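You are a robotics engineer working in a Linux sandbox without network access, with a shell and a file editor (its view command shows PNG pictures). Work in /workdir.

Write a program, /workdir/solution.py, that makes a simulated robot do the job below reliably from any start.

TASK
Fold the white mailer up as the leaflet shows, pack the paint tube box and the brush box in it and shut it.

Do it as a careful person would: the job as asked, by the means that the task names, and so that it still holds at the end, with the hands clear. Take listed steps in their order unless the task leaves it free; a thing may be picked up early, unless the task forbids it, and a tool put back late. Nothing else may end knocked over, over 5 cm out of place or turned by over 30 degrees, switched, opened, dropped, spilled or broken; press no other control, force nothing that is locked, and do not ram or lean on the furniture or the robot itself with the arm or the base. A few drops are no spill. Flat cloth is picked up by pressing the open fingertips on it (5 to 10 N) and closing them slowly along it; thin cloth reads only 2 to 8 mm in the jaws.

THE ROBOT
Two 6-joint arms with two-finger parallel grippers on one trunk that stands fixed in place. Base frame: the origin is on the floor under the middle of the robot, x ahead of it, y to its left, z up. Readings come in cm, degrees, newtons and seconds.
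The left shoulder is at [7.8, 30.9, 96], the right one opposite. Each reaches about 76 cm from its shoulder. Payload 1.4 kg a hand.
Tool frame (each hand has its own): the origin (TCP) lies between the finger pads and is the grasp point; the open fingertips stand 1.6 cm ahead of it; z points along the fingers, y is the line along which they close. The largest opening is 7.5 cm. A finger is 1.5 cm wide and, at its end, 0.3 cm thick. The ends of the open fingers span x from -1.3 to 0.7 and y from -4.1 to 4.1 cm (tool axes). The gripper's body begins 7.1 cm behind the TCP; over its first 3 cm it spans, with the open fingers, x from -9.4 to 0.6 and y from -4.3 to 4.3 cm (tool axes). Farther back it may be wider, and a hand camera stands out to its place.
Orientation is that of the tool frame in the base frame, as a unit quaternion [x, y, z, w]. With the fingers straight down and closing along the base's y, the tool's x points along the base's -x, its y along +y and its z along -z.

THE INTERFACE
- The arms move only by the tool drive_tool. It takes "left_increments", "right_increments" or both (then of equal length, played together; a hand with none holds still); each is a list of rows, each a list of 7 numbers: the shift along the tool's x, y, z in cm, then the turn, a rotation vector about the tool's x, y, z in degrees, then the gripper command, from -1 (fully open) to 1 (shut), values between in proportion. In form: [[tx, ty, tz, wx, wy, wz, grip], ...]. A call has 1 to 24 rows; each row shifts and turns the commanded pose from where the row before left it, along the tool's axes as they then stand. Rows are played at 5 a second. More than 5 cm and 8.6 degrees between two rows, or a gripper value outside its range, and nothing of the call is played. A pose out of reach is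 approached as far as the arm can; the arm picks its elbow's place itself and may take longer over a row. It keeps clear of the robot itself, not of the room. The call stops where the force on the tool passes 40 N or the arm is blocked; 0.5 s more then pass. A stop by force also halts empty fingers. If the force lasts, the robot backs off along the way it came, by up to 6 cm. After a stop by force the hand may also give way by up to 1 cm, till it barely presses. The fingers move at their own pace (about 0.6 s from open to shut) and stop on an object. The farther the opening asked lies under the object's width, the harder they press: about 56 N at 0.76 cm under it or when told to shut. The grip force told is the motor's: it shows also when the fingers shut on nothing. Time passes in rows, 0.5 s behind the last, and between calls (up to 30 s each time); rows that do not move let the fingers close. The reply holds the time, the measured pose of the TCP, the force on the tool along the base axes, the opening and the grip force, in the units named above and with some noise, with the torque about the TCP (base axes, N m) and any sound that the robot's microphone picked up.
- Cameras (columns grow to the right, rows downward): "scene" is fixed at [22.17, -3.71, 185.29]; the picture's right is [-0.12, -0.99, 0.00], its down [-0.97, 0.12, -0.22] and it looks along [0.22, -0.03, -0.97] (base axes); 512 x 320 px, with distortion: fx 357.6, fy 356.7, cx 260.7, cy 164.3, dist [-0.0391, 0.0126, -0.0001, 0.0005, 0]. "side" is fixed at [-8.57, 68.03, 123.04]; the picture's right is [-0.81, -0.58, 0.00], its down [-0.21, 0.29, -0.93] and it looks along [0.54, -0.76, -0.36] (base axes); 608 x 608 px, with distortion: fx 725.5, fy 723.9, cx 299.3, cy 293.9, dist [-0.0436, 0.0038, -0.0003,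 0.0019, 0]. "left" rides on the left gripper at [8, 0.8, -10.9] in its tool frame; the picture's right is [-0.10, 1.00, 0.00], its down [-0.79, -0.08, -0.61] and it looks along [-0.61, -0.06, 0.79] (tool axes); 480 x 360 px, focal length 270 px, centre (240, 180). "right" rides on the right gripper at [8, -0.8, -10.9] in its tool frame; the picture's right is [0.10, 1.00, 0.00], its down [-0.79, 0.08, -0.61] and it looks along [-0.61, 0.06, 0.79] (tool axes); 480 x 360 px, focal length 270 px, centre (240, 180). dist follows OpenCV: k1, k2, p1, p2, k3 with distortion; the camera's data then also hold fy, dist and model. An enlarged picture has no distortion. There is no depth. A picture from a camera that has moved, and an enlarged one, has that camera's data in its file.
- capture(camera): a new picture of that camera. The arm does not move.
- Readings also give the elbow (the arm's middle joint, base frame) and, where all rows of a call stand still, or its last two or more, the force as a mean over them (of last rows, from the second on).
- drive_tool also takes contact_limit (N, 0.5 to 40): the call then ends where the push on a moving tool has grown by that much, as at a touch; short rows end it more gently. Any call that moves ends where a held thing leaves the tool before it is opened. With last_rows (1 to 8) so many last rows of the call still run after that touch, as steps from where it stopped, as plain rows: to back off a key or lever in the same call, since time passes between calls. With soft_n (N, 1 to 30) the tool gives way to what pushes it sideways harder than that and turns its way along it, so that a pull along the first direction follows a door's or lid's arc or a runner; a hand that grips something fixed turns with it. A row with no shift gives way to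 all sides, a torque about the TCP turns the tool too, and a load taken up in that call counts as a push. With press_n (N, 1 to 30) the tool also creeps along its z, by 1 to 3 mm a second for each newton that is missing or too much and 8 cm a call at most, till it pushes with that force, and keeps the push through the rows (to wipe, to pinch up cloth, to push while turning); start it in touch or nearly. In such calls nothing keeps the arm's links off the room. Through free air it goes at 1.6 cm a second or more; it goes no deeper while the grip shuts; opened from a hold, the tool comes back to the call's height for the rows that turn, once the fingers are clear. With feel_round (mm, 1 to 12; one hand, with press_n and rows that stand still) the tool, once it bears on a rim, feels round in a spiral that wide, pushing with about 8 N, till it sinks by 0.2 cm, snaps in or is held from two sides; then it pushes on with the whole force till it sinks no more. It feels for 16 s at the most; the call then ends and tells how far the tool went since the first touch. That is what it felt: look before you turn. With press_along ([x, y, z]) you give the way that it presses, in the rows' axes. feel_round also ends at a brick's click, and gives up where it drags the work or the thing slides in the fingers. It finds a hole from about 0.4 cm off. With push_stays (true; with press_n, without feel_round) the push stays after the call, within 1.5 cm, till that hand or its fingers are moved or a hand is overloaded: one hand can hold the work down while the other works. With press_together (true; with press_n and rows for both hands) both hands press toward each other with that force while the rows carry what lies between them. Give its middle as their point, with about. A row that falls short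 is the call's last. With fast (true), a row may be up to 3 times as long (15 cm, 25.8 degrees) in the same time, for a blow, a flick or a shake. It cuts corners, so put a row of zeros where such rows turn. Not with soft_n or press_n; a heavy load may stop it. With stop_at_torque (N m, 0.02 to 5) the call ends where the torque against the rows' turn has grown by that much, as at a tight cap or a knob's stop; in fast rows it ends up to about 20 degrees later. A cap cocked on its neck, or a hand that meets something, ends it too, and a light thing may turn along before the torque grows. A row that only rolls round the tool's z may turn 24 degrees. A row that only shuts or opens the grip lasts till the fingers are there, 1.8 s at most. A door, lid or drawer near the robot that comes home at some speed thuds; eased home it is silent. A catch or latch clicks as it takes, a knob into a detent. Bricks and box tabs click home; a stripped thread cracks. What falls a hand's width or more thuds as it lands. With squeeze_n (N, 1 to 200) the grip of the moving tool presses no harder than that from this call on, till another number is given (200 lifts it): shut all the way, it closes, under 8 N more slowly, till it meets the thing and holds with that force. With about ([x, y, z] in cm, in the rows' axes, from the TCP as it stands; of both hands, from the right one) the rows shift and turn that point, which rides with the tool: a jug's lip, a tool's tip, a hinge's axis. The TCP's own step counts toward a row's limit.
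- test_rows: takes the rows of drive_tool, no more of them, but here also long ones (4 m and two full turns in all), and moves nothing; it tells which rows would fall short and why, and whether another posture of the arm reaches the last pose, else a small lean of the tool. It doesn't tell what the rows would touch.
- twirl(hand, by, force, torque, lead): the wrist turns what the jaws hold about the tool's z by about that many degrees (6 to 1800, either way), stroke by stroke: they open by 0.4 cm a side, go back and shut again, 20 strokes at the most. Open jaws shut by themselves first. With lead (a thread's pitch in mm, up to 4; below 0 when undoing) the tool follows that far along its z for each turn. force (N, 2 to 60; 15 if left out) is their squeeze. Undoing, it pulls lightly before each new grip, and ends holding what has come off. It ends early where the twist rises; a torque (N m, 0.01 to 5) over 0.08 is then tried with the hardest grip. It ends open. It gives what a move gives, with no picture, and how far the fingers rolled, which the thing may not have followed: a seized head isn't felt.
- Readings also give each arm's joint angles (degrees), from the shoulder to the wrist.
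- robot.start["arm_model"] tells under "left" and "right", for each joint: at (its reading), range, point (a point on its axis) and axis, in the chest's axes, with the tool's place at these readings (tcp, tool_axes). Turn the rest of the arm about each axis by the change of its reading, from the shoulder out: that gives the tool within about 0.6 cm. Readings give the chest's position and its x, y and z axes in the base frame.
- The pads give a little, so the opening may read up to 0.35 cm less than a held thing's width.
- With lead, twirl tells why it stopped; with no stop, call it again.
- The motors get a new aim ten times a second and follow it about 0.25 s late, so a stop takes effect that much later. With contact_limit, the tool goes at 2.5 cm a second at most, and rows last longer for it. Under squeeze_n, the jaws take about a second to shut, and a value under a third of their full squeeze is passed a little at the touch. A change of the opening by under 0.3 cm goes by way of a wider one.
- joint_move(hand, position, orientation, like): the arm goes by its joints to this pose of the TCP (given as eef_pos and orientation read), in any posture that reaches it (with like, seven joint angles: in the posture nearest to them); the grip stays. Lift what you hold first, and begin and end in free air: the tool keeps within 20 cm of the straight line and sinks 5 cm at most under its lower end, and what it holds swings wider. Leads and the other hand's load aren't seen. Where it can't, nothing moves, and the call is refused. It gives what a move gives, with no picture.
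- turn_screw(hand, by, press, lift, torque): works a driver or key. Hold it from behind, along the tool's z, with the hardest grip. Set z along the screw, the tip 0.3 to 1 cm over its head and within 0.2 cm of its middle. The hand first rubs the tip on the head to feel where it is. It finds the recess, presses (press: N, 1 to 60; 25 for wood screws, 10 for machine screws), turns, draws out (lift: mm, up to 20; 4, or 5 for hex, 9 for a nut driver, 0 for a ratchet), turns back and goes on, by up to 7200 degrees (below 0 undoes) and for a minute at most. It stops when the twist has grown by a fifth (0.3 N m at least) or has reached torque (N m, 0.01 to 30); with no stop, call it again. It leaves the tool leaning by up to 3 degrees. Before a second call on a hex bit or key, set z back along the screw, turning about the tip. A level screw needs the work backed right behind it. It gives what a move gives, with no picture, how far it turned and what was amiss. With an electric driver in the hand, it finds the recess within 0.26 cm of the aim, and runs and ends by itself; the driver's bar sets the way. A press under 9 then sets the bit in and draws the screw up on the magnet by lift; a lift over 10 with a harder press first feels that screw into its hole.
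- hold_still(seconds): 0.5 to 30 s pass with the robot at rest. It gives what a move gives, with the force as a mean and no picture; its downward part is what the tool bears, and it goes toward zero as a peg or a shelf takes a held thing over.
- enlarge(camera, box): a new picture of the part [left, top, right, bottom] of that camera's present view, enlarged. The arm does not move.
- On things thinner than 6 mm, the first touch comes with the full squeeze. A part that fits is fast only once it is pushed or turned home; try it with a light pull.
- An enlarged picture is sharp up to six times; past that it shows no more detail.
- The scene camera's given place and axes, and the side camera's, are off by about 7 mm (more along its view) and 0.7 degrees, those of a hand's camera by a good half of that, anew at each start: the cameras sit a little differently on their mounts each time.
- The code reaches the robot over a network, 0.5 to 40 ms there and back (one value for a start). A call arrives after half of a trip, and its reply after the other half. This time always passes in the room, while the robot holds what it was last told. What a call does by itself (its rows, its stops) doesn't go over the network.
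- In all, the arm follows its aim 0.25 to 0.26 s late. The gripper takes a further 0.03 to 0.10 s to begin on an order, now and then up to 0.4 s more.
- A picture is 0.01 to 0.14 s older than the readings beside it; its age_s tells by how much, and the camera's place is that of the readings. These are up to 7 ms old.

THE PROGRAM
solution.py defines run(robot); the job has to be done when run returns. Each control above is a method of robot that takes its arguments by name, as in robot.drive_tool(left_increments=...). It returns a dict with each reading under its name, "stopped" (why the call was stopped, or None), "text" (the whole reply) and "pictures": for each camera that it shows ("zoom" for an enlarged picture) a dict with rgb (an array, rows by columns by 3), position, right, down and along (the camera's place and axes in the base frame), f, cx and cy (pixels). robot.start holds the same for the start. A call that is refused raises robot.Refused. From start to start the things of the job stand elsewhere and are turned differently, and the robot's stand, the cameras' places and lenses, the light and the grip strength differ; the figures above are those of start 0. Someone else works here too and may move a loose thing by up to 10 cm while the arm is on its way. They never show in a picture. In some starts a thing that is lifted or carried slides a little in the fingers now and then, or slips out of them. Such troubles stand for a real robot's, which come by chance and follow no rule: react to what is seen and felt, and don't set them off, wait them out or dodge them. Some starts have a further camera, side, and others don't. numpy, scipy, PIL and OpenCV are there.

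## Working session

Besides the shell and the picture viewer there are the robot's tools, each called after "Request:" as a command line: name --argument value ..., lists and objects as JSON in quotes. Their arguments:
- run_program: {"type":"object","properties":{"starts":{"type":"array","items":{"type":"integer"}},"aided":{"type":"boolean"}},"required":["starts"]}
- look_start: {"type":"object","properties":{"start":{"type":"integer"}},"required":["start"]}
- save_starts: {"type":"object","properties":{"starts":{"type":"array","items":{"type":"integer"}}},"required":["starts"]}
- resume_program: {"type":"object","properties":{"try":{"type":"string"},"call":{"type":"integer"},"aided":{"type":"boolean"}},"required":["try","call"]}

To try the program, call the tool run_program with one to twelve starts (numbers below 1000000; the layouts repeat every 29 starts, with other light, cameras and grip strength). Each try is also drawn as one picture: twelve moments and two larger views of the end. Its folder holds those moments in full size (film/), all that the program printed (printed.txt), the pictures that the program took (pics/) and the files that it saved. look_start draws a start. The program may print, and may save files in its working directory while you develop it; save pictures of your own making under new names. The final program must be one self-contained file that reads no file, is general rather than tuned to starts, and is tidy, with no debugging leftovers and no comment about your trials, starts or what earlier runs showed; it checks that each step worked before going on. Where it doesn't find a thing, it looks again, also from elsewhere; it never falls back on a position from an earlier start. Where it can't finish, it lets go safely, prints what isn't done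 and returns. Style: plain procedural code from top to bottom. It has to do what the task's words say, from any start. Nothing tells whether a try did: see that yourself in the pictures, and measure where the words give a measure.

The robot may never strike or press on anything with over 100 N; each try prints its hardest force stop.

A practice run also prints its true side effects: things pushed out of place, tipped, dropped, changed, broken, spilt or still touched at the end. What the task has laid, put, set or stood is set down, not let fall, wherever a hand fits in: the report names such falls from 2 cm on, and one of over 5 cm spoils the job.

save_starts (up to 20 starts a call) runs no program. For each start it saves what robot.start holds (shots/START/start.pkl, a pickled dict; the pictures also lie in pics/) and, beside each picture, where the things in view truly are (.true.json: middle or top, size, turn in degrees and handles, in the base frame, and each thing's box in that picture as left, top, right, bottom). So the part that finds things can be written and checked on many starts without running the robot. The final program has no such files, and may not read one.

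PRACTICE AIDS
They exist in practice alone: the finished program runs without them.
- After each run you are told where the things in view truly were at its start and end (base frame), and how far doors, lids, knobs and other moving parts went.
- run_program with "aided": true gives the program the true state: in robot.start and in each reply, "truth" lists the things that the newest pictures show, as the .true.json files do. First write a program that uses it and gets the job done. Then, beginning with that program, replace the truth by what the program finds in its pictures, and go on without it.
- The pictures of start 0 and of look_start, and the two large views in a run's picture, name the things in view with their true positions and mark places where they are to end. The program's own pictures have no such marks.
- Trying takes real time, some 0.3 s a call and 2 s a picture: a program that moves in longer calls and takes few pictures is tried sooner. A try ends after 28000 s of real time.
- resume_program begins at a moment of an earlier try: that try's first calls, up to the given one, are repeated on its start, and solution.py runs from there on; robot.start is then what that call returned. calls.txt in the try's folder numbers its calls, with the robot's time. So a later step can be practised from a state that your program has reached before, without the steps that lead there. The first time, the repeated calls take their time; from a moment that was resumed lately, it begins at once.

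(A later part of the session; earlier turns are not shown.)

```bash
cd /workdir && cat fin/h_sides.py
```

```text
# ---------------------------------------------------------------- ears and side walls

NUDGES = ((0, 0, 0), (0, 0, -.2), (0, -.4, -.2), (.35, 0, 0), (-.3, .3, -.2), (0, 0, 0))  # outward, inward, up


def fold_flap(hand, hinge, nudge, outward, inward, up, lean, push, radius, flip=1, lead=0, steep=0, lift=0):
    """Sweep a flap round its upright hinge with one finger, then pinch it flat against its panel.

    The flap sticks out along outward and is folded toward inward. At first the hand is turned ahead by lead
    degrees and leans less by steep degrees; with lift it starts lower and drags the flap upward, off the floor.
    Returns whether two layers of card were pinched.
    """
    outward, inward, up = axes = np.array([outward, inward, up], float)
    hinge = hinge + nudge @ axes

    def finger(out, round_, gap, force=0, early=0, low=0, back=0):
        R = flat_on(outward, up, lean - steep * early, flip)
        tip = hinge + out * outward + (round_ - gap / 2) * inward - back * R[:, 2] - low * lift * up
        way = along(out, round_) + (early - low) * lift * up
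        return target(tip, rot(np.cross(inward, up) * lead * early) @ R, gap, force * way)

    def along(out, round_):
        return unit(out * inward - round_ * outward)

    def adjusted(force, out, round_):
        return np.clip(force + insist(hand, up) @ along(out, round_), .5, 4.5)

    go({hand: [finger(radius, -2, 0, 0, 1, 1, 6), finger(radius, -2, 0, 0, 1, 1)]}, turn=8)
    go({hand: [finger(radius, -.3, 0, push, 1, 1), finger(.9 * radius, .43 * radius, 0, push, 1, .3),
               finger(.6 * radius, .76 * radius, 0, push, 1)]}, rows=2)
    push = adjusted(push, .6, .76)
    opening = [finger(1.3, 2.1, .55 * min(k + 1, 8), push * (1 - k / 20), max(0, 1 - (k + 1) / 8)) for k in range(9)]
    go({hand: [(*goal[:2], .55 * k, goal[3]) for k, goal in enumerate(opening)]})
    push = adjusted(.6 * push, 1.3, 2.1) + .3
    for out, round_, gap in ((.4, 2.4, 4.3), (-.8, 2.5, 4)):
        go({hand: finger(out, round_, gap, push)}, rows=3)
        push = adjusted(push, out, round_)
    go({hand: [finger(-1.2, 2.5, 3.2, .9 * push), finger(-1.8, 2.5, 2.6, .6 * push), finger(-2.6, 2.4, 2.45),
               finger(-2.6, 1.6, 1.7), finger(-2.6, .8, .9), shut(finger(-2.6, .6, .6))]}, rows=2, hold=2)
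    pinched = jaws(hand) > .33
    go({hand: [finger(-2.6, 1.7, 1.7), finger(-2.6, 2.7, 2.7), finger(-.6, 2.9, 2.9), finger(1, 2.8, 3.3),
               finger(3, 2.6, 4.4, back=5)]}, rows=2)
    return pinched


def fold_ear(wall):
    s, _, worker = roles()
    ear = f'{worker} {WALLS[wall]} ear'
    if wall == FRONT:
        height, manner = 1.8, dict(lean=48, push=1.5, radius=2.9, lead=18, lift=.5 if holds_lid() else 0)
    else:
        height, manner = 2.5, dict(lean=42, push=1.2, radius=2.6, flip=-1, steep=9)
    for nudge in NUDGES:
        angle = S['angles'][WALLS[wall]]
        pinched = fold_flap(worker, on_wall(wall, height, angle, -8 * s), nudge, [0, -s, 0], wall_swing(wall, angle),
                            wall_up(wall, angle), **manner)
        measure(ear, 'front', 'back', guesses=[{ear: a} for a in ((92,) if pinched else (20, 55, 92))])
        if pinched and S['angles'][ear] > 75:
            return
    raise RuntimeError(f'the {ear} does not stay in')


def fold_ears():
    s, holder, worker = roles()
    if holds_lid():
        go({holder: hold_down()})
    fold_ear(FRONT)
    plan = {worker: [target([-2, 18 * -s, 12]), target([2, 18 * -s, 10], flank(-s, 45, 0))]}
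    if holds_lid():
        plan[holder] = hold_down(88, 84)
        expect({'back': 88})
    go(plan, turn=8)
    fold_ear(BACK)


def at_side(s, v, w, lean, gap, force=ZERO, ahead=39, u=.2):
    """The hand on side s with its inner finger at a place by the side wall."""
    R = flank(s, lean, ahead)
    return target([u, v * s, w] + s * R[:, 1] * gap / 2, R, gap, force)


def press_rim(hand, newtons):
    """From astride a side wall, press on its top. Returns what was heard."""
    s = SIDE[hand]
    above = [at_side(s, 6.3, 6.8, 0, 3), at_side(s, 7.7, 6.8, 0, .5)]
    heard = go({hand: above + [at_side(s, 7.7, 5.7, 0, .5, -f * UP) for f in (1, newtons)]}, rows=3, hold=2)
    return heard + go({hand: above[::-1]}, rows=3)


def roll_side(hand):
    """From under its edge, raise a side wall, roll its inner part over the ears and push the tab home."""
    s, tilt = SIDE[hand], -3 if holds_lid() else 0
    go({hand: [at_side(s, 8.3 + 8.3 * cos(a) + .45 * sin(a), HALF + 8.3 * sin(a) - .45 * cos(a), lean, 0, ahead=ahead)
               for a, lean, ahead in ((15, 50, 15), (30, 48, 20), (45, 42, 26), (60, 35, 33), (75, 25, 38),
                                      (90, 18, 39))]}, rows=2)
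    go({hand: [at_side(s, 7.4, 8.1, 18, 2, [0, -2 * s, 0]), at_side(s, 5.8, 7.3, 18, 4, [0, -1.5 * s, -1]),
               at_side(s, 4.7, 5.6, 18, 5.1, [0, 0, -2])]}, rows=3)
    go({hand: [at_side(s, 4.6, 4, 12, 4.9, [0, 0, -2.5]), at_side(s, 5.1, 2.3, 0, 4.1, [0, .5 * s, -1])]}, rows=3)
    for k, (squeeze, push) in enumerate(((8, 10), (8, 14), (5, 10), (12, 18), (8, 14), (4, 10))):
        heard = go({hand: [at_side(s, 6.3, 2.3, tilt, 2.5), at_side(s, 7.1, 2.4, tilt / 3, 1.5),
                           shut(at_side(s, 7.5, 2.5, 2, .95))]}, rows=3, hold=2, squeeze_n=200)
        if k == 0 and jaws(hand) < .55:
            go({hand: [at_side(s, 6.3, 2.5, 0, 3), at_side(s, 6.3, 8, 10, 3), at_side(s, 14, 9, 35, 1, ahead=25)]},
               rows=3)
            return False
        if jaws(hand) < 1.15 and 'click' not in heard:
            S['box'] = target([0, tip_of(hand)[1] - 7.95 * s, 0], np.eye(3))[:2]
            retake()
            heard = go({hand: shut(at_side(s, 7.5, 1.5, 0, .95, [0, 0, -push]))}, rows=4, hold=2, squeeze_n=squeeze)
        w = tip_of(hand)[2]
        heard += go({hand: shut(at_side(s, 7.5, min(w, 2.5), 0, .95))}, rows=3)
        if 'click' not in heard:
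            heard = go({hand: [at_side(s, 6.9, w, 0, 1.9), at_side(s, 6.3, 2.3, tilt, 3)]},
                       rows=3, hold=10, squeeze_n=200)
        if 'click' not in heard:
            heard = press_rim(hand, 16 + 2 * k) + go({hand: at_side(s, 6.3, 2.3, tilt, 3)}, rows=4)
        if 'click' in heard:
            expect({f'{hand} {name}': angle for name, angle in
                    (('outer', 90), ('top', 82), ('inner', 98), ('front ear', 90), ('back ear', 90))})
            return True
    raise RuntimeError(f'the {hand} side wall does not click home')


def fold_side():
    """Lift the mailer to get a finger under the working hand's side wall, set it down and roll that wall."""
    s, holder, worker = roles()
    for _ in range(3):
        if holds_lid():
            lifted = [lid_at(88, 88), turned(lid_at(80, 76, rise=2.7), [0, 0, 2.7], [-4 * s, 0, 0])]
        else:
            lifted = turned(held(2.2), [0, 7.5 * s, 2.2], [-1.5 * s, 0, 0])
        go({holder: lifted, worker: [at_side(-s, 20.5, w, 50, 0, ahead=15) for w in (8, .7)]}, turn=8)
        go({worker: at_side(-s, 16.6, .7, 50, 0, ahead=15)}, step=1)
        go({holder: hold_down(88, 88, 3) if holds_lid() else held(0, -3 * UP)}, hold=1)
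        if hold_slid():
            retake_lid() if holds_lid() else retake_side()
        go({holder: anchored()}, rows=3)
        expect({worker + ' outer': 5, worker + ' top': 5, worker + ' inner': 8 if worker + ' inner' in S['angles'] else 4})
        measure('front', 'back')
        go({holder: anchored()}, rows=2)
        if roll_side(worker):
            return
    raise RuntimeError(f'the {worker} side wall cannot be rolled in')


def anchored():
    return hold_down(89, 88, 16, 1) if holds_lid() else held(0, [0, -1.5 * S['side'], -13])


def pinch_side(hand, w=2):
    """From astride a finished side wall, take hold of it."""
    s = SIDE[hand]
    go({hand: [at_side(s, 7.1, w, 0, 1.8), at_side(s, 7.1, 1.8, 2, 1.8, ahead=48, u=1.3),
               shut(at_side(s, 7.5, 1.8, 3, .95, ahead=48, u=1.3))]}, rows=3, hold=4, squeeze_n=30)


def retake_side():
    """Let the held side wall go and take it anew where it belongs."""
    s, holder, _ = roles()
    for _ in range(3):
        tip, R = now(holder)
        go({holder: (tip, R, 1.9, ZERO)}, rows=3, squeeze_n=200)
        go({holder: (np.array([*tip[:2], TABLE + 8]), R)})
        S['holder'] = None
        measure()
        go({holder: at_side(s, 7.1, 8, 0, 1.8)})
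        pinch_side(holder)
        S['grip'] = tip_of(holder), pose_in_box(S[holder]['aim'])[1]
        if jaws(holder) > .55 and not hold_slid():
            S['holder'] = holder
            return
    raise RuntimeError('the side wall cannot be held')


def change_hands():
    """The working hand takes the finished side wall, and moves the mailer over to its own side."""
    s, holder, worker = roles()
    pinch_side(worker)
    go({holder: lid_at(88, 88)}, rows=2)
    go({holder: jaws_to(3)}, rows=2)
    go({holder: [backed_off(lid_at(88, 88), 10, 3), target([-2, 19 * s, 12], flat_on([0, s, 0], UP, 48))]})
    S['holder'] = None
    measure('front', 'back')
    S.update(side=-s, holder=worker, grip=(tip_of(worker), pose_in_box(S[worker]['aim'])[1]))
    s, holder, worker = roles()
    for _ in range(3):
        go({holder: held(1.2)})
        set_station(s, 40.5)
        go({holder: [held(1.2), held(0, -8 * UP)], worker: target([-2, -19 * s, 12])})
        if jaws(holder) > .55:
            measure()
            return
        retake_side()
    raise RuntimeError('the mailer slips from the hand')


# ---------------------------------------------------------------- packing

def free_tray():
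    """Set the finished tray down between the hands and let go of it."""
    s, holder, worker = roles()
    go({worker: [at_side(-s, 7.1, 1.8, 0, 1.8), at_side(-s, 7.1, 8, 0, 1.8), at_side(-s, 20, 12, 15, 3)]},
       rows=3, squeeze_n=200)
    go({holder: held(1)})
    set_box(max(40, S['edge'] + 7), 0, 0)
    go({holder: [held(1), held(0, -UP)]})
    loose, S['holder'] = backed_off(held(), 0, 1.9), None
    go({holder: loose}, rows=3, squeeze_n=200)
    go({holder: [shifted(loose, 0, 0, 7), at_side(s, 20, 12, 15, 3)]})
    measure()


def in_tray(views, hand):
    """Whether a hand's item shows in the tray, and nowhere outside it."""
    space = block((-4.7, 4.7), (-7.8, 7.8), (0, 4.9)) @ S['box'][1].T + S['box'][0]
    near = block((-9, 9), (-14, 14), (0, 6)) @ S['box'][1].T + S['box'][0]
    inside = outside = 0
    for view in views:
        patch = cv2.morphologyEx(view[ITEMS[hand]['colour']].astype(np.uint8), cv2.MORPH_OPEN, np.ones((3, 3)))
        within = cover(view, [space], solid=True)
        inside += (patch * within).sum()
        outside += (patch * (1 - within) * cover(view, [near], solid=True)).sum()
    return inside > 100 + 15 * outside


def offset_in_hand(view, hand):
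    """How far the held item's middle lies from the fingers' end, in the box frame."""
    tip, R = now(hand)
    axes, size = R @ pointing(0, 24, 180).T, item_size(hand)
    points = patch_of(seated(view), ITEMS[hand]['colour'])[0]
    centre = tip + axes[:, 2] * (size[2] / 2 - grasp_height(hand))
    if len(points) > 12:
        centre = fit_block(view, points, size, centre, axes, np.array([1, .15, .4, 2, 6, 2]))[1]
    return (centre - tip) @ S['box'][1]


def place_in_tray(view, hand):
    """Where a hand's item is in the tray, from a view that shows both; notes whether it still stands."""
    origin, axes = fit([view], S['box'], S['angles'], [.4, .4, 0, 0, 0, .7] + [2] * len(HINGES), [np.zeros(6)])[0]
    points = patch_of(dict(view, free=view['clear']), ITEMS[hand]['colour'])[0]
    if len(points) < 12:
        return None
    length, width, thickness = ITEMS[hand]['size']
    fits = [(*fit_block(view, points, size, origin + (.3 + size[2] / 2) * UP, axes @ rot(90 * UP),
                        np.array([2, 3, .05, .1, .1, 6])), standing)
            for standing, size in ((True, (length, thickness, width)), (False, (length, width, thickness)))]
    _, centre, _, standing = min(fits, key=lambda each: each[0])
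    S['items'][hand] = centre[:2], -90 * SIDE[hand], standing
    return (centre - origin) @ axes


def over_tray(hand, u, v, rise, gap=SHUT, force=ZERO):
    """A hand with its item across the tray; near the lid it is tilted away from it."""
    s, w, tilt = SIDE[hand], grasp_height(hand) + .3 + rise, np.clip(5.7 * u, 0, 18)
    return target([u - sin(tilt) * w / 2, v, w], rot([0, -tilt, 0]) @ pointing(-90 * s, 24, 90 * s), gap, force)


def set_in_tray(hand, u, v):
    """Set the held item down in the tray, draw the hand back and return views of the result."""
    gap = item_size(hand)[1] + (.8 if S['items'][hand][2] else .5)
    go({hand: over_tray(hand, u, v, .6)}, step=1.5)
    go({hand: over_tray(hand, u, v, 0, SHUT, -1.5 * UP)}, rows=3)
    rise = max(.1, now(hand)[0][2] - S[hand]['aim'][0][2])
    go({hand: over_tray(hand, u, v, rise, gap)}, rows=4, squeeze_n=200)
    S['carrier'] = None
    go({hand: [over_tray(hand, u, v, 7, gap), over_tray(hand, u, 16 * SIDE[hand], 9, gap)]}, step=2)
    return measure()


def pack(hand, u, play):
    """Set a hand's item down across the tray at u, within some play of the middle, so that the wings pass it."""
    s = SIDE[hand]
    for _ in range(3):
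        carry_item(hand, lambda _: [over_tray(hand, u, v * s, rise) for v, rise in ((22, 4.5), (15, 7.5), (0, 7.5))], 24)
        v = np.clip(-offset_in_hand(measure()[1 + HANDS.index(hand)], hand)[1] - .65 * s, -2.5, 2.5)
        go({hand: over_tray(hand, u, v, 6)}, step=1.5)
        views = set_in_tray(hand, u, v)
        for attempt in range(4):
            if not in_tray(views, hand):
                break
            seen = place_in_tray(views[0], hand)
            if seen is None or abs(seen[1]) < play + .05 * attempt or attempt == 3:
                return
            gap = np.clip(2 * (4 - abs(seen[0])), item_size(hand)[1] + .5, item_size(hand)[1] + 1.8)
            go({hand: [over_tray(hand, seen[0], seen[1], rise, gap) for rise in (7, 0)]}, step=2, rows=3)
            go({hand: jaws_to(SHUT)}, rows=5, squeeze_n=25)
            shift = tip_of(hand)[1] - seen[1]
            go({hand: [over_tray(hand, seen[0], seen[1], 1), over_tray(hand, u, shift, 1.5)]}, rows=2)
            views = set_in_tray(hand, u, shift)
        S['items'][hand] = search_item(hand)
    raise RuntimeError(f'the {ITEMS[hand]["name"]} is not in the mailer')


def pack_items():
    free_tray()
    pack(LEFT, 2.2, .35)
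    pack(RIGHT, -1.2, 1.9)
```

Request:
run_program --starts '[67,74,75,60,69,89,59,72,76,77,87,90]' --aided true

```text
start 67: the program ran to its end; ended at 591 s after 363 calls; force stops 0; side effects: none; picture: runs/072_start67/film.png
truly, at the start (base frame, cm): white mailer middle [42.7, 1.8, 74.1], turned -82.0 degrees; paint tube box middle [52.6, -16.9, 76.0], turned -124.0 degrees; white mailer inside top [43.1, 1.9, 74.3], turned -82.0 degrees; brush box middle [59.4, 22.3, 75.5], turned -30.0 degrees; white mailer left inner wall middle [40.4, 18.0, 74.1], turned to -0.0 degrees (shut 90.0, open 0.0); white mailer left wall top middle [40.8, 15.3, 74.1], turned to -0.0 degrees (shut 90.0, open 0.0); white mailer right inner wall middle [45.0, -14.3, 74.1], turned to 0.0 degrees (shut 90.0, open 0.0); white mailer left front ear middle [34.7, 10.7, 74.1], turned to -0.0 degrees (shut 90.0, open 0.0); white mailer left outer wall middle [41.2, 12.5, 74.1], turned to -0.0 degrees (shut 90.0, open 0.0)
truly, at the end (base frame, cm): white mailer middle [34.0, 4.8, 74.1], turned -89.0 degrees; paint tube box middle [32.9, 4.6, 76.3], turned -91.0 degrees; white mailer inside top [34.4, 4.8, 74.3], turned -89.0 degrees; brush box middle [36.4, 4.5, 75.8], turned -91.0 degrees; white mailer left wall top middle [33.9, 12.8, 79.1], turned to 81.1 degrees (shut 90.0, open 0.0); white mailer right wall top middle [34.2, -3.3, 79.1], turned to 83.8 degrees (shut 90.0, open 0.0); white mailer left outer wall middle [33.9, 13.1, 76.6], turned to 89.5 degrees (shut 90.0, open 0.0); white mailer left lid wing middle [34.0, 11.9, 77.1], turned to 93.1 degrees (shut 90.0, open 0.0); white mailer right outer wall middle [34.2, -3.6, 76.6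], turned to 89.4 degrees (shut 90.0, open 0.0); white mailer left inner wall middle [33.9, 12.4, 76.8], turned to 98.0 degrees (shut 90.0, open 0.0); white mailer right lid wing middle [34.3, -2.3, 77.1], turned to 93.8 degrees (shut 90.0, open 0.0); white mailer right inner wall middle [34.2, -2.9, 76.8], turned to 95.3 degrees (shut 90.0, open 0.0); white mailer left front ear middle [31.3, 12.7, 76.5], turned to 89.3 degrees (shut 90.0, open 0.0); white mailer left back ear middle [36.4, 12.8, 76.4], turned to 89.3 degrees (shut 90.0, open 0.0); white mailer right back ear middle [36.7, -3.2, 76.4], turned to 89.3 degrees (shut 90.0, open 0.0); white mailer lid middle [34.1, 4.8, 78.8], turned to 91.9 degrees (shut 90.0, open 0.0)
truly, parts that move: white mailer left inner wall turns from 90 (shut) to 0 (open) degrees: -0 at the start, -0 to 111.2 on the way, 98 at the end; white mailer left wall top turns from 90 (shut) to 0 (open) degrees: -0 at the start, -0.3 to 96.8 on the way, 81.1 at the end; white mailer right inner wall turns from 90 (shut) to 0 (open) degrees: 0 at the start, 0 to 113 on the way, 95.3 at the end; white mailer left front ear turns from 90 (shut) to 0 (open) degrees: -0 at the start, -0.9 to 172 on the way, 89.3 at the end; white mailer left outer wall turns from 90 (shut) to 0 (open) degrees: -0 at the start, -1.8 to 90.7 on the way, 89.5 at the end; white mailer right front ear turns from 90 (shut) to 0 (open) degrees: -0 at the start, -11.9 to 172 on the way, 89.3 at the end; white mailer right wall top turns from 90 (shut) to 0 (open) degrees: -0 at the start, -0 to 94.5 on the way, 83.8 at the end; white mailer right outer wall turns from 90 (shut) to 0 (open) degrees: -0 at the start, -0 to 90.4 on the way, 89.4 at the end
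The mailer is folded, packed and shut.

start 74: the program ran to its end; ended at 537 s after 328 calls; force stops 1, the hardest at 40 N; side effects: none; picture: runs/072_start74/film.png
truly, at the start (base frame, cm): white mailer middle [46.7, 13.9, 74.1], turned -108.0 degrees; paint tube box middle [63.0, -9.7, 76.0], turned -144.0 degrees; white mailer inside top [47.1, 13.8, 74.3], turned -108.0 degrees; brush box middle [63.8, 34.2, 75.5], turned 6.0 degrees; white mailer left front ear middle [43.4, 25.3, 74.1], turned to -0.0 degrees (shut 90.0, open 0.0); white mailer left inner wall middle [51.8, 29.4, 74.1], turned to -0.0 degrees (shut 90.0, open 0.0)
truly, at the end (base frame, cm): white mailer middle [40.0, 6.1, 74.1], turned -95.0 degrees; paint tube box middle [38.4, 6.2, 76.3], turned -95.0 degrees; white mailer inside top [40.4, 6.0, 74.3], turned -95.0 degrees; brush box middle [41.7, 6.0, 75.8], turned -96.0 degrees; white mailer right wall top middle [39.3, -1.9, 79.1], turned to 80.8 degrees (shut 90.0, open 0.0); white mailer left wall top middle [40.7, 14.1, 79.1], turned to 84.9 degrees (shut 90.0, open 0.0); white mailer right outer wall middle [39.3, -2.3, 76.6], turned to 89.5 degrees (shut 90.0, open 0.0); white mailer right lid wing middle [39.5, -1.0, 77.1], turned to 94.9 degrees (shut 90.0, open 0.0); white mailer right inner wall middle [39.4, -1.6, 76.8], turned to 98.2 degrees (shut 90.0, open 0.0); white mailer right front ear middle [36.8, -1.7, 76.5], turned to 89.3 degrees (shut 90.0, open 0.0); white mailer left outer wall middle [40.8, 14.4, 76.6], turned to 89.4 degrees (shut 90.0, open 0.0); white mailer left lid wing middle [40.8, 13.1, 77.1], turned to 92.7 degrees (shut 90.0, open 0.0); white mailer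 right back ear middle [41.8, -2.1, 76.4], turned to 89.3 degrees (shut 90.0, open 0.0); white mailer left inner wall middle [40.7, 13.7, 76.7], turned to 94.3 degrees (shut 90.0, open 0.0); white mailer left front ear middle [38.2, 14.3, 76.5], turned to 89.3 degrees (shut 90.0, open 0.0); white mailer left back ear middle [43.2, 13.8, 76.4], turned to 89.3 degrees (shut 90.0, open 0.0)
truly, parts that move: white mailer left front ear turns from 90 (shut) to 0 (open) degrees: -0 at the start, -9.9 to 172 on the way, 89.3 at the end; white mailer left inner wall turns from 90 (shut) to 0 (open) degrees: -0 at the start, -0 to 110.2 on the way, 94.3 at the end; white mailer front wall turns from 90 (shut) to 0 (open) degrees: 0 at the start, 0 to 141.3 on the way, 89 at the end; white mailer right front ear turns from 90 (shut) to 0 (open) degrees: -0 at the start, -1 to 172 on the way, 89.3 at the end; white mailer left outer wall turns from 90 (shut) to 0 (open) degrees: -0 at the start, -0 to 90.4 on the way, 89.4 at the end; white mailer left wall top turns from 90 (shut) to 0 (open) degrees: -0 at the start, -0 to 86 on the way, 84.9 at the end; white mailer right outer wall turns from 90 (shut) to 0 (open) degrees: -0 at the start, -1.9 to 90.9 on the way, 89.5 at the end; white mailer right inner wall turns from 90 (shut) to 0 (open) degrees: 0 at the start, 0 to 110.5 on the way, 98.2 at the end
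44 scoop:27 TEXT ['stopped in row 2 (right hand): the force on the tool passed its limit a
The mailer is folded, packed and shut.

start 75: the program ran to its end; ended at 573 s after 368 calls; force stops 0; side effects: none; picture: runs/072_start75/film.png
truly, at the start (base frame, cm): white mailer middle [38.4, 11.6, 74.1], turned -89.0 degrees; paint tube box middle [47.6, -16.1, 76.0], turned -150.0 degrees; white mailer inside top [38.8, 11.6, 74.3], turned -89.0 degrees; brush box middle [54.3, 28.0, 75.5], turned -45.0 degrees; white mailer left inner wall middle [38.2, 27.8, 74.1], turned to -0.0 degrees (shut 90.0, open 0.0); white mailer left wall top middle [38.3, 25.1, 74.1], turned to -0.0 degrees (shut 90.0, open 0.0); white mailer left front ear middle [31.6, 21.3, 74.1], turned to -0.0 degrees (shut 90.0, open 0.0); white mailer left outer wall middle [38.3, 22.4, 74.1], turned to -0.0 degrees (shut 90.0, open 0.0); measuring jug middle [67.0, 75.0, 98.2], turned 100.0 degrees; white mailer right inner wall middle [38.6, -4.7, 74.1], turned to 0.0 degrees (shut 90.0, open 0.0); white mailer left back ear middle [45.0, 21.5, 74.1], turned to 0.0 degrees (shut 90.0, open 0.0)
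truly, at the end (base frame, cm): white mailer middle [40.5, 6.3, 74.1], turned -94.0 degrees; paint tube box middle [39.1, 6.0, 76.3], turned -93.0 degrees; white mailer inside top [40.9, 6.3, 74.3], turned -94.0 degrees; brush box middle [42.3, 6.2, 75.8], turned -94.0 degrees; white mailer right wall top middle [40.0, -1.7, 79.1], turned to 83.3 degrees (shut 90.0, open 0.0); white mailer left wall top middle [41.1, 14.3, 79.0], turned to 93.8 degrees (shut 90.0, open 0.0); white mailer right outer wall middle [39.9, -2.0, 76.6], turned to 89.4 degrees (shut 90.0, open 0.0); white mailer right lid wing middle [40.2, -0.8, 77.1], turned to 93.7 degrees (shut 90.0, open 0.0); white mailer right inner wall middle [40.0, -1.3, 76.8], turned to 95.8 degrees (shut 90.0, open 0.0); white mailer right front ear middle [37.4, -1.5, 76.4], turned to 89.3 degrees (shut 90.0, open 0.0); white mailer left outer wall middle [41.1, 14.6, 76.6], turned to 89.4 degrees (shut 90.0, open 0.0); white mailer left lid wing middle [41.2, 13.4, 77.1], turned to 92.1 degrees (shut 90.0, open 0.0); white mailer left inner wall middle [41.0, 13.9, 76.6], turned to 85.3 degrees (shut 90.0, open 0.0); white mailer right back ear middle [42.5, -1.9, 76.4], turned to 89.3 degrees (shut 90.0, open 0.0); white mailer left front ear middle [38.5, 14.5, 76.4], turned to 89.4 degrees (shut 90.0, open 0.0); white mailer left back ear middle [43.6, 14.1, 76.4], turned to 89.3 degrees (shut 90.0, open 0.0)
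truly, parts that move: white mailer left inner wall turns from 90 (shut) to 0 (open) degrees: -0 at the start, -0 to 108.7 on the way, 85.3 at the end; white mailer left wall top turns from 90 (shut) to 0 (open) degrees: -0 at the start, -0 to 97.7 on the way, 93.8 at the end; white mailer left front ear turns from 90 (shut) to 0 (open) degrees: -0 at the start, -0.9 to 172 on the way, 89.4 at the end; white mailer left outer wall turns from 90 (shut) to 0 (open) degrees: -0 at the start, -1.1 to 90.5 on the way, 89.4 at the end; white mailer right inner wall turns from 90 (shut) to 0 (open) degrees: 0 at the start, 0 to 113.3 on the way, 95.8 at the end; white mailer left back ear turns from 90 (shut) to 0 (open) degrees: 0 at the start, -12.1 to 172 on the way, 89.3 at the end; white mailer front wall turns from 90 (shut) to 0 (open) degrees: 0 at the start, 0 to 142.8 on the way, 89.8 at the end; white mailer back wall turns from 90 (shut) to 0 (open) degrees: -0 at the start, -0.1 to 142 on the way, 90.8 at the end
128 FLAP MISSED fold_ear:9
The mailer is folded, packed and shut.

start 60: the program ran to its end; ended at 364 s after 191 calls; force stops 0; side effects: none; picture: runs/072_start60/film.png
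truly, at the start (base frame, cm): white mailer middle [48.6, 7.9, 74.1], turned -111.0 degrees; paint tube box middle [59.6, -8.8, 76.0], turned -159.0 degrees; white mailer inside top [48.9, 7.8, 74.3], turned -111.0 degrees; brush box middle [48.8, 35.7, 75.5], turned -42.0 degrees; white mailer right inner wall middle [42.8, -7.3, 74.1], turned to -0.0 degrees (shut 90.0, open 0.0); white mailer left front ear middle [45.8, 19.5, 74.1], turned to -0.0 degrees (shut 90.0, open 0.0); white mailer right wall top middle [43.8, -4.8, 74.1], turned to -0.0 degrees (shut 90.0, open 0.0)
truly, at the end (base frame, cm): white mailer middle [38.0, -8.4, 74.1], turned -104.0 degrees; paint tube box middle [55.0, -35.7, 76.0], turned -179.0 degrees; white mailer inside top [38.4, -8.5, 74.3], turned -104.0 degrees; brush box middle [55.9, 41.3, 75.5], turned 1.0 degrees; white mailer left lid wing middle [45.3, -1.0, 83.3], turned to 1.3 degrees (shut 90.0, open 0.0); white mailer tuck flap middle [44.0, -9.9, 89.5], turned to -0.9 degrees (shut 90.0, open 0.0); white mailer right lid wing middle [41.2, -18.4, 83.2], turned to 1.0 degrees (shut 90.0, open 0.0); white mailer lid middle [43.3, -9.7, 83.2], turned to -0.3 degrees (shut 90.0, open 0.0); white mailer left inner wall middle [41.1, 4.5, 78.1], turned to 45.1 degrees (shut 90.0, open 0.0); white mailer left front ear middle [34.9, 2.5, 76.1], turned to -6.5 degrees (shut 90.0, open 0.0); white mailer left back ear middle [42.6, -1.3, 76.6], turned to 89.3 degrees (shut 90.0, open 0.0); white mailer front wall middle [32.7, -7.1, 76.3], turned to 64.8 degrees (shut 90.0, open 0.0); white mailer left outer wall middle [40.5, 2.0, 74.7], turned to 12.0 degrees (shut 90.0, open 0.0); white mailer left wall top middle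 [41.1, 4.6, 75.5], turned to 39.6 degrees (shut 90.0, open 0.0); white mailer back wall middle [42.5, -9.5, 76.6], turned to 83.4 degrees (shut 90.0, open 0.0); white mailer right back ear middle [40.2, -19.1, 76.4], turned to -1.0 degrees (shut 90.0, open 0.0)
truly, parts that move: white mailer right inner wall turns from 90 (shut) to 0 (open) degrees: -0 at the start, -0 to 23 on the way, 10.5 at the end; white mailer left front ear turns from 90 (shut) to 0 (open) degrees: -0 at the start, -11.8 to 172 on the way, -6.5 at the end; white mailer right wall top turns from 90 (shut) to 0 (open) degrees: -0 at the start, -0 to 14.8 on the way, 3.4 at the end; white mailer front wall turns from 90 (shut) to 0 (open) degrees: 0 at the start, 0 to 139.4 on the way, 64.8 at the end; white mailer right front ear turns from 90 (shut) to 0 (open) degrees: -0 at the start, -0.9 to 0.1 on the way, -0.9 at the end; white mailer left outer wall turns from 90 (shut) to 0 (open) degrees: -0 at the start, -0.1 to 90.6 on the way, 12 at the end; white mailer left wall top turns from 90 (shut) to 0 (open) degrees: -0 at the start, -0 to 92.8 on the way, 39.6 at the end; white mailer left inner wall turns from 90 (shut) to 0 (open) degrees: 0 at the start, 0 to 96.3 on the way, 45.1 at the end
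Stopped: the left side wall does not click home. Not done: roll the first side wall, change hands, fold the other two ears, roll the other side wall, pack the two boxes, fold the wings, fold the tuck flap, shut the lid

start 69: the program ran to its end; ended at 518 s after 326 calls; force stops 0; side effects: none; picture: runs/072_start69/film.png
truly, at the start (base frame, cm): white mailer middle [40.1, 12.0, 74.1], turned -112.0 degrees; paint tube box middle [55.3, -7.1, 76.0], turned -143.0 degrees; white mailer inside top [40.5, 11.9, 74.3], turned -112.0 degrees; brush box middle [61.0, 30.0, 75.5], turned -63.0 degrees; white mailer left front ear middle [37.5, 23.6, 74.1], turned to -0.0 degrees (shut 90.0, open 0.0); white mailer left inner wall middle [46.2, 27.1, 74.1], turned to -0.0 degrees (shut 90.0, open 0.0); white mailer left wall top middle [45.1, 24.6, 74.1], turned to -0.0 degrees (shut 90.0, open 0.0); white mailer left outer wall middle [44.1, 22.0, 74.1], turned to -0.0 degrees (shut 90.0, open 0.0); white mailer right inner wall middle [34.0, -3.1, 74.1], turned to 0.0 degrees (shut 90.0, open 0.0); white mailer front wall middle [33.8, 14.6, 74.1], turned to 0.0 degrees (shut 90.0, open 0.0)
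truly, at the end (base frame, cm): white mailer middle [40.1, 6.3, 74.1], turned -97.0 degrees; paint tube box middle [38.6, 6.6, 76.3], turned -97.0 degrees; white mailer inside top [40.5, 6.3, 74.3], turned -97.0 degrees; brush box middle [42.0, 6.2, 75.8], turned -98.0 degrees; white mailer right wall top middle [39.2, -1.6, 79.1], turned to 79.6 degrees (shut 90.0, open 0.0); white mailer left wall top middle [41.1, 14.3, 79.1], turned to 90.3 degrees (shut 90.0, open 0.0); white mailer right outer wall middle [39.2, -2.0, 76.6], turned to 89.5 degrees (shut 90.0, open 0.0); white mailer left outer wall middle [41.1, 14.6, 76.6], turned to 89.4 degrees (shut 90.0, open 0.0); white mailer left lid wing middle [41.0, 13.4, 77.1], turned to 92.1 degrees (shut 90.0, open 0.0); white mailer right lid wing middle [39.4, -0.7, 77.1], turned to 93.1 degrees (shut 90.0, open 0.0); white mailer right inner wall middle [39.3, -1.2, 76.8], turned to 99.4 degrees (shut 90.0, open 0.0); white mailer left inner wall middle [41.0, 13.9, 76.7], turned to 88.9 degrees (shut 90.0, open 0.0); white mailer left front ear middle [38.5, 14.6, 76.5], turned to 89.3 degrees (shut 90.0, open 0.0); white mailer left back ear middle [43.5, 14.0, 76.4], turned to 89.3 degrees (shut 90.0, open 0.0); white mailer right back ear middle [41.7, -1.9, 76.4], turned to 89.3 degrees (shut 90.0, open 0.0); white mailer lid middle [40.2, 6.3, 78.8], turned to 91.6 degrees (shut 90.0, open 0.0)
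truly, parts that move: white mailer left front ear turns from 90 (shut) to 0 (open) degrees: -0 at the start, -8.2 to 172.1 on the way, 89.3 at the end; white mailer left inner wall turns from 90 (shut) to 0 (open) degrees: -0 at the start, -0 to 111.5 on the way, 88.9 at the end; white mailer left wall top turns from 90 (shut) to 0 (open) degrees: -0 at the start, -0 to 93.4 on the way, 90.3 at the end; white mailer left outer wall turns from 90 (shut) to 0 (open) degrees: -0 at the start, -3 to 90.8 on the way, 89.4 at the end; white mailer right inner wall turns from 90 (shut) to 0 (open) degrees: 0 at the start, 0 to 113.7 on the way, 99.4 at the end; white mailer front wall turns from 90 (shut) to 0 (open) degrees: 0 at the start, 0 to 140.5 on the way, 89 at the end; white mailer right front ear turns from 90 (shut) to 0 (open) degrees: -0 at the start, -8.2 to 172 on the way, 89.3 at the end; white mailer right outer wall turns from 90 (shut) to 0 (open) degrees: -0 at the start, -0 to 90.4 on the way, 89.5 at the end
The mailer is folded, packed and shut.

start 89: the program ran to its end; ended at 612 s after 364 calls; force stops 1, the hardest at 40 N; side effects: none; picture: runs/072_start89/film.png
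truly, at the start (base frame, cm): white mailer middle [48.6, 7.9, 74.1], turned -111.0 degrees; paint tube box middle [59.6, -8.8, 76.0], turned -159.0 degrees; white mailer inside top [48.9, 7.8, 74.3], turned -111.0 degrees; brush box middle [48.8, 35.7, 75.5], turned -42.0 degrees; white mailer right inner wall middle [42.8, -7.3, 74.1], turned to -0.0 degrees (shut 90.0, open 0.0); white mailer right wall top middle [43.8, -4.8, 74.1], turned to -0.0 degrees (shut 90.0, open 0.0); white mailer left front ear middle [45.8, 19.5, 74.1], turned to -0.0 degrees (shut 90.0, open 0.0)
truly, at the end (base frame, cm): white mailer middle [38.0, 6.3, 74.1], turned -94.0 degrees; paint tube box middle [36.9, 5.7, 76.3], turned -94.0 degrees; white mailer inside top [38.4, 6.3, 74.3], turned -94.0 degrees; brush box middle [40.1, 6.2, 75.8], turned -94.0 degrees; white mailer right wall top middle [37.4, -1.7, 79.1], turned to 77.7 degrees (shut 90.0, open 0.0); white mailer left wall top middle [38.5, 14.3, 79.1], turned to 87.7 degrees (shut 90.0, open 0.0); white mailer right outer wall middle [37.4, -2.0, 76.6], turned to 89.6 degrees (shut 90.0, open 0.0); white mailer right lid wing middle [37.6, -0.8, 77.1], turned to 93.7 degrees (shut 90.0, open 0.0); white mailer right inner wall middle [37.5, -1.3, 76.8], turned to 101.2 degrees (shut 90.0, open 0.0); white mailer right front ear middle [34.9, -1.5, 76.5], turned to 89.3 degrees (shut 90.0, open 0.0); white mailer left outer wall middle [38.5, 14.6, 76.6], turned to 89.4 degrees (shut 90.0, open 0.0); white mailer left lid wing middle [38.5, 13.4, 77.1], turned to 92.7 degrees (shut 90.0, open 0.0); white mailer left inner wall middle [38.4, 13.9, 76.7], turned to 91.5 degrees (shut 90.0, open 0.0); white mailer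 right back ear middle [39.9, -1.8, 76.4], turned to 89.3 degrees (shut 90.0, open 0.0); white mailer left front ear middle [35.9, 14.5, 76.5], turned to 89.3 degrees (shut 90.0, open 0.0); white mailer left back ear middle [41.0, 14.1, 76.4], turned to 89.3 degrees (shut 90.0, open 0.0)
truly, parts that move: white mailer right inner wall turns from 90 (shut) to 0 (open) degrees: -0 at the start, -0 to 111.6 on the way, 101.2 at the end; white mailer right wall top turns from 90 (shut) to 0 (open) degrees: -0 at the start, -0 to 97.3 on the way, 77.7 at the end; white mailer left front ear turns from 90 (shut) to 0 (open) degrees: -0 at the start, -14.4 to 172 on the way, 89.3 at the end; white mailer front wall turns from 90 (shut) to 0 (open) degrees: 0 at the start, 0 to 143.4 on the way, 89.6 at the end; white mailer right front ear turns from 90 (shut) to 0 (open) degrees: -0 at the start, -0.9 to 172 on the way, 89.3 at the end; white mailer left outer wall turns from 90 (shut) to 0 (open) degrees: -0 at the start, -0 to 90.6 on the way, 89.4 at the end; white mailer left wall top turns from 90 (shut) to 0 (open) degrees: -0 at the start, -0 to 96.8 on the way, 87.7 at the end; white mailer right outer wall turns from 90 (shut) to 0 (open) degrees: -0 at the start, -1.8 to 90.6 on the way, 89.6 at the end
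43 scoop:25 TEXT ['stopped in row 8 (right hand): the force on the tool passed its limit a
The mailer is folded, packed and shut.

start 59: the program ran to its end; ended at 511 s after 327 calls; force stops 0; side effects: none; picture: runs/072_start59/film.png
truly, at the start (base frame, cm): white mailer middle [46.3, 4.8, 74.1], turned -89.0 degrees; paint tube box middle [60.0, -15.5, 76.0], turned -118.0 degrees; white mailer inside top [46.7, 4.8, 74.3], turned -89.0 degrees; brush box middle [59.7, 21.8, 75.5], turned -52.0 degrees; white mailer left inner wall middle [46.1, 21.1, 74.1], turned to -0.0 degrees (shut 90.0, open 0.0); white mailer left wall top middle [46.2, 18.4, 74.1], turned to -0.0 degrees (shut 90.0, open 0.0); white mailer left front ear middle [39.5, 14.5, 74.1], turned to -0.0 degrees (shut 90.0, open 0.0)
truly, at the end (base frame, cm): white mailer middle [39.8, 6.7, 74.1], turned -96.0 degrees; paint tube box middle [38.3, 6.7, 76.3], turned -96.0 degrees; white mailer inside top [40.2, 6.6, 74.3], turned -96.0 degrees; brush box middle [41.8, 6.4, 75.8], turned -96.0 degrees; white mailer right wall top middle [38.9, -1.3, 79.1], turned to 85.7 degrees (shut 90.0, open 0.0); white mailer left wall top middle [40.6, 14.6, 79.1], turned to 80.3 degrees (shut 90.0, open 0.0); white mailer right outer wall middle [38.9, -1.7, 76.6], turned to 89.4 degrees (shut 90.0, open 0.0); white mailer left outer wall middle [40.6, 15.0, 76.6], turned to 89.5 degrees (shut 90.0, open 0.0); white mailer right lid wing middle [39.2, -0.4, 77.1], turned to 94.1 degrees (shut 90.0, open 0.0); white mailer right inner wall middle [39.0, -1.0, 76.7], turned to 93.5 degrees (shut 90.0, open 0.0); white mailer left lid wing middle [40.6, 13.7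, 77.1], turned to 92.8 degrees (shut 90.0, open 0.0); white mailer right front ear middle [36.4, -1.1, 76.5], turned to 89.3 degrees (shut 90.0, open 0.0); white mailer left inner wall middle [40.5, 14.3, 76.8], turned to 98.7 degrees (shut 90.0, open 0.0); white mailer left front ear middle [38.0, 14.9, 76.5], turned to 89.3 degrees (shut 90.0, open 0.0); white mailer left back ear middle [43.0, 14.4, 76.4], turned to 89.3 degrees (shut 90.0, open 0.0); white mailer right back ear middle [41.4, -1.6, 76.4], turned to 89.3 degrees (shut 90.0, open 0.0)
truly, parts that move: white mailer left inner wall turns from 90 (shut) to 0 (open) degrees: -0 at the start, -0 to 109.2 on the way, 98.7 at the end; white mailer left wall top turns from 90 (shut) to 0 (open) degrees: -0 at the start, -0 to 96.1 on the way, 80.3 at the end; white mailer left front ear turns from 90 (shut) to 0 (open) degrees: -0 at the start, -0.9 to 172 on the way, 89.3 at the end; white mailer left outer wall turns from 90 (shut) to 0 (open) degrees: -0 at the start, -2 to 90.7 on the way, 89.5 at the end; white mailer right front ear turns from 90 (shut) to 0 (open) degrees: -0 at the start, -12 to 172 on the way, 89.3 at the end; white mailer front wall turns from 90 (shut) to 0 (open) degrees: 0 at the start, 0 to 142.2 on the way, 89.1 at the end; white mailer right inner wall turns from 90 (shut) to 0 (open) degrees: 0 at the start, 0 to 113.8 on the way, 93.5 at the end; white mailer right wall top turns from 90 (shut) to 0 (open) degrees: -0 at the start, -0 to 92.5 on the way, 85.7 at the end
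The mailer is folded, packed and shut.

start 72: the program ran to its end; ended at 522 s after 335 calls; force stops 0; side effects: none; picture: runs/072_start72/film.png
truly, at the start (base frame, cm): white mailer middle [29.6, 8.1, 74.1], turned -100.0 degrees; paint tube box middle [43.0, -16.4, 76.0], turned 178.0 degrees; white mailer inside top [30.0, 8.0, 74.3], turned -100.0 degrees; brush box middle [43.7, 27.4, 75.5], turned -17.0 degrees; white mailer left wall top middle [32.0, 21.5, 74.1], turned to -0.0 degrees (shut 90.0, open 0.0); white mailer left inner wall middle [32.4, 24.2, 74.1], turned to -0.0 degrees (shut 90.0, open 0.0); white mailer left outer wall middle [31.5, 18.7, 74.1], turned to -0.0 degrees (shut 90.0, open 0.0); white mailer left back ear middle [37.9, 16.7, 74.1], turned to 0.0 degrees (shut 90.0, open 0.0); white mailer left front ear middle [24.7, 18.9, 74.1], turned to -0.0 degrees (shut 90.0, open 0.0); white mailer left lid wing middle [44.5, 14.6, 74.1], turned to 0.0 degrees (shut 90.0, open 0.0); white mailer back wall middle [36.4, 6.9, 74.1], turned to -0.0 degrees (shut 90.0, open 0.0); white mailer front wall middle [22.9, 9.3, 74.1], turned to 0.0 degrees (shut 90.0, open 0.0); white mailer lid middle [43.0, 5.8, 74.1], turned to -0.0 degrees (shut 90.0, open 0.0); white mailer tuck flap middle [49.2, 4.7, 74.1], turned to -0.0 degrees (shut 90.0, open 0.0); white mailer right back ear middle [34.5, -2.7, 74.1], turned to 0.0 degrees (shut 90.0, open 0.0); white mailer right outer wall middle [27.8, -2.5, 74.1], turned to -0.0 degrees (shut 90.0, open 0.0)
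truly, at the end (base frame, cm): white mailer middle [39.1, 6.2, 74.1], turned -92.0 degrees; paint tube box middle [37.3, 6.0, 76.3], turned -94.0 degrees; white mailer inside top [39.5, 6.2, 74.3], turned -92.0 degrees; brush box middle [41.0, 6.3, 75.8], turned -93.0 degrees; white mailer right wall top middle [38.8, -1.8, 79.1], turned to 81.9 degrees (shut 90.0, open 0.0); white mailer left wall top middle [39.3, 14.2, 79.1], turned to 86.3 degrees (shut 90.0, open 0.0); white mailer right outer wall middle [38.8, -2.1, 76.6], turned to 89.5 degrees (shut 90.0, open 0.0); white mailer left outer wall middle [39.4, 14.6, 76.6], turned to 89.4 degrees (shut 90.0, open 0.0); white mailer right lid wing middle [38.9, -0.9, 77.1], turned to 93.4 degrees (shut 90.0, open 0.0); white mailer right inner wall middle [38.8, -1.4, 76.8], turned to 97.1 degrees (shut 90.0, open 0.0); white mailer left lid wing middle [39.4, 13.3, 77.1], turned to 93.4 degrees (shut 90.0, open 0.0); white mailer left inner wall middle [39.3, 13.8, 76.7], turned to 92.8 degrees (shut 90.0, open 0.0); white mailer left back ear middle [41.8, 14.1, 76.4], turned to 89.3 degrees (shut 90.0, open 0.0); white mailer left front ear middle [36.7, 14.3, 76.5], turned to 89.3 degrees (shut 90.0, open 0.0); white mailer right back ear middle [41.3, -1.9, 76.4], turned to 89.3 degrees (shut 90.0, open 0.0); white mailer lid middle [39.1, 6.2, 78.8], turned to 91.8 degrees (shut 90.0, open 0.0)
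truly, parts that move: white mailer left wall top turns from 90 (shut) to 0 (open) degrees: -0 at the start, -0 to 90.5 on the way, 86.3 at the end; white mailer left inner wall turns from 90 (shut) to 0 (open) degrees: -0 at the start, -0 to 111.7 on the way, 92.8 at the end; white mailer left outer wall turns from 90 (shut) to 0 (open) degrees: -0 at the start, -3.1 to 91.1 on the way, 89.4 at the end; white mailer left back ear turns from 90 (shut) to 0 (open) degrees: 0 at the start, -10.2 to 172 on the way, 89.3 at the end; white mailer left front ear turns from 90 (shut) to 0 (open) degrees: -0 at the start, -10.5 to 172 on the way, 89.3 at the end; white mailer left lid wing turns from 90 (shut) to 0 (open) degrees: 0 at the start, -1.5 to 172 on the way, 93.4 at the end; white mailer back wall turns from 90 (shut) to 0 (open) degrees: -0 at the start, -0.1 to 141.1 on the way, 91.3 at the end; white mailer front wall turns from 90 (shut) to 0 (open) degrees: 0 at the start, 0 to 141.6 on the way, 88.6 at the end
The mailer is folded, packed and shut.

start 76: the program ran to its end; ended at 362 s after 197 calls; force stops 0; side effects: none; picture: runs/072_start76/film.png
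truly, at the start (base frame, cm): white mailer middle [33.4, 14.0, 74.1], turned -117.0 degrees; paint tube box middle [56.4, -4.9, 76.0], turned -140.0 degrees; white mailer inside top [33.8, 13.8, 74.3], turned -117.0 degrees; brush box middle [54.0, 27.9, 75.5], turned -34.0 degrees; white mailer left front ear middle [32.0, 25.8, 74.1], turned to -0.0 degrees (shut 90.0, open 0.0); white mailer left outer wall middle [38.4, 23.6, 74.1], turned to -0.0 degrees (shut 90.0, open 0.0); white mailer front wall middle [27.4, 17.1, 74.1], turned to 0.0 degrees (shut 90.0, open 0.0); white mailer left wall top middle [39.7, 26.1, 74.1], turned to -0.0 degrees (shut 90.0, open 0.0); white mailer left inner wall middle [40.9, 28.5, 74.1], turned to -0.0 degrees (shut 90.0, open 0.0); white mailer left back ear middle [43.9, 19.7, 74.1], turned to 0.0 degrees (shut 90.0, open 0.0); white mailer back wall middle [39.5, 10.8, 74.1], turned to -0.0 degrees (shut 90.0, open 0.0); white mailer right front ear middle [23.0, 8.3, 74.1], turned to -0.0 degrees (shut 90.0, open 0.0); white mailer right outer wall middle [28.5, 4.4, 74.1], turned to -0.0 degrees (shut 90.0, open 0.0); white mailer left lid wing middle [49.6, 15.7, 74.1], turned to 0.0 degrees (shut 90.0, open 0.0); white mailer lid middle [45.5, 7.8, 74.1], turned to -0.0 degrees (shut 90.0, open 0.0); white mailer right back ear middle [34.9, 2.2, 74.1], turned to 0.0 degrees (shut 90.0, open 0.0)
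truly, at the end (base frame, cm): white mailer middle [37.9, 8.7, 74.1], turned -73.0 degrees; paint tube box middle [50.3, -35.5, 76.0], turned -180.0 degrees; white mailer inside top [38.3, 8.8, 74.3], turned -73.0 degrees; brush box middle [49.9, 46.7, 75.5], turned 0.0 degrees; white mailer right lid wing middle [45.7, 1.8, 83.2], turned to 0.5 degrees (shut 90.0, open 0.0); white mailer tuck flap middle [43.9, 10.5, 89.5], turned to -1.1 degrees (shut 90.0, open 0.0); white mailer lid middle [43.1, 10.3, 83.2], turned to -0.5 degrees (shut 90.0, open 0.0); white mailer left lid wing middle [40.5, 18.8, 83.3], turned to 1.0 degrees (shut 90.0, open 0.0); white mailer right front ear middle [35.5, -2.3, 76.2], turned to -6.4 degrees (shut 90.0, open 0.0); white mailer right inner wall middle [41.6, -3.5, 77.8], turned to 57.8 degrees (shut 90.0, open 0.0); white mailer front wall middle [32.8, 7.2, 76.4], turned to 66.5 degrees (shut 90.0, open 0.0); white mailer right back ear middle [42.9, 1.9, 76.6], turned to 91.1 degrees (shut 90.0, open 0.0); white mailer right outer wall middle [41.0, -1.6, 74.6], turned to 10.6 degrees (shut 90.0, open 0.0); white mailer back wall middle [42.4, 10.1, 76.6], turned to 83.6 degrees (shut 90.0, open 0.0); white mailer right wall top middle [41.8, -4.1, 75.3], turned to 41.6 degrees (shut 90.0, open 0.0); white mailer left front ear middle [30.0, 16.6, 76.2], turned to -0.9 degrees (shut 90.0, open 0.0)
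truly, parts that move: white mailer left front ear turns from 90 (shut) to 0 (open) degrees: -0 at the start, -0.9 to 0.2 on the way, -0.9 at the end; white mailer left outer wall turns from 90 (shut) to 0 (open) degrees: -0 at the start, -0.5 to 7.8 on the way, 0.1 at the end; white mailer front wall turns from 90 (shut) to 0 (open) degrees: 0 at the start, 0 to 142.6 on the way, 66.5 at the end; white mailer left wall top turns from 90 (shut) to 0 (open) degrees: -0 at the start, -0 to 11.7 on the way, 1.5 at the end; white mailer left inner wall turns from 90 (shut) to 0 (open) degrees: -0 at the start, -0 to 33.5 on the way, 15.4 at the end; white mailer left back ear turns from 90 (shut) to 0 (open) degrees: 0 at the start, -10.8 to 1.4 on the way, -0.9 at the end; white mailer back wall turns from 90 (shut) to 0 (open) degrees: -0 at the start, -0 to 141.4 on the way, 83.6 at the end; white mailer right front ear turns from 90 (shut) to 0 (open) degrees: -0 at the start, -12.7 to 172 on the way, -6.4 at the end
Stopped: the right side wall does not click home. Not done: roll the first side wall, change hands, fold the other two ears, roll the other side wall, pack the two boxes, fold the wings, fold the tuck flap, shut the lid

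start 77: the program ran to its end; ended at 527 s after 323 calls; force stops 0; side effects: none; picture: runs/072_start77/film.png
truly, at the start (base frame, cm): white mailer middle [42.1, -0.9, 74.1], turned -69.0 degrees; paint tube box middle [58.7, -20.3, 76.0], turned -126.0 degrees; white mailer inside top [42.5, -0.8, 74.3], turned -69.0 degrees; brush box middle [64.0, 23.7, 75.5], turned -65.0 degrees; white mailer right front ear middle [39.4, -12.5, 74.1], turned to -0.0 degrees (shut 90.0, open 0.0); white mailer left inner wall middle [36.4, 14.3, 74.1], turned to -0.0 degrees (shut 90.0, open 0.0); white mailer right inner wall middle [47.9, -16.1, 74.1], turned to 0.0 degrees (shut 90.0, open 0.0); white mailer right wall top middle [46.9, -13.6, 74.1], turned to -0.0 degrees (shut 90.0, open 0.0); white mailer left wall top middle [37.3, 11.8, 74.1], turned to -0.0 degrees (shut 90.0, open 0.0); white mailer right outer wall middle [45.9, -11.0, 74.1], turned to -0.0 degrees (shut 90.0, open 0.0)
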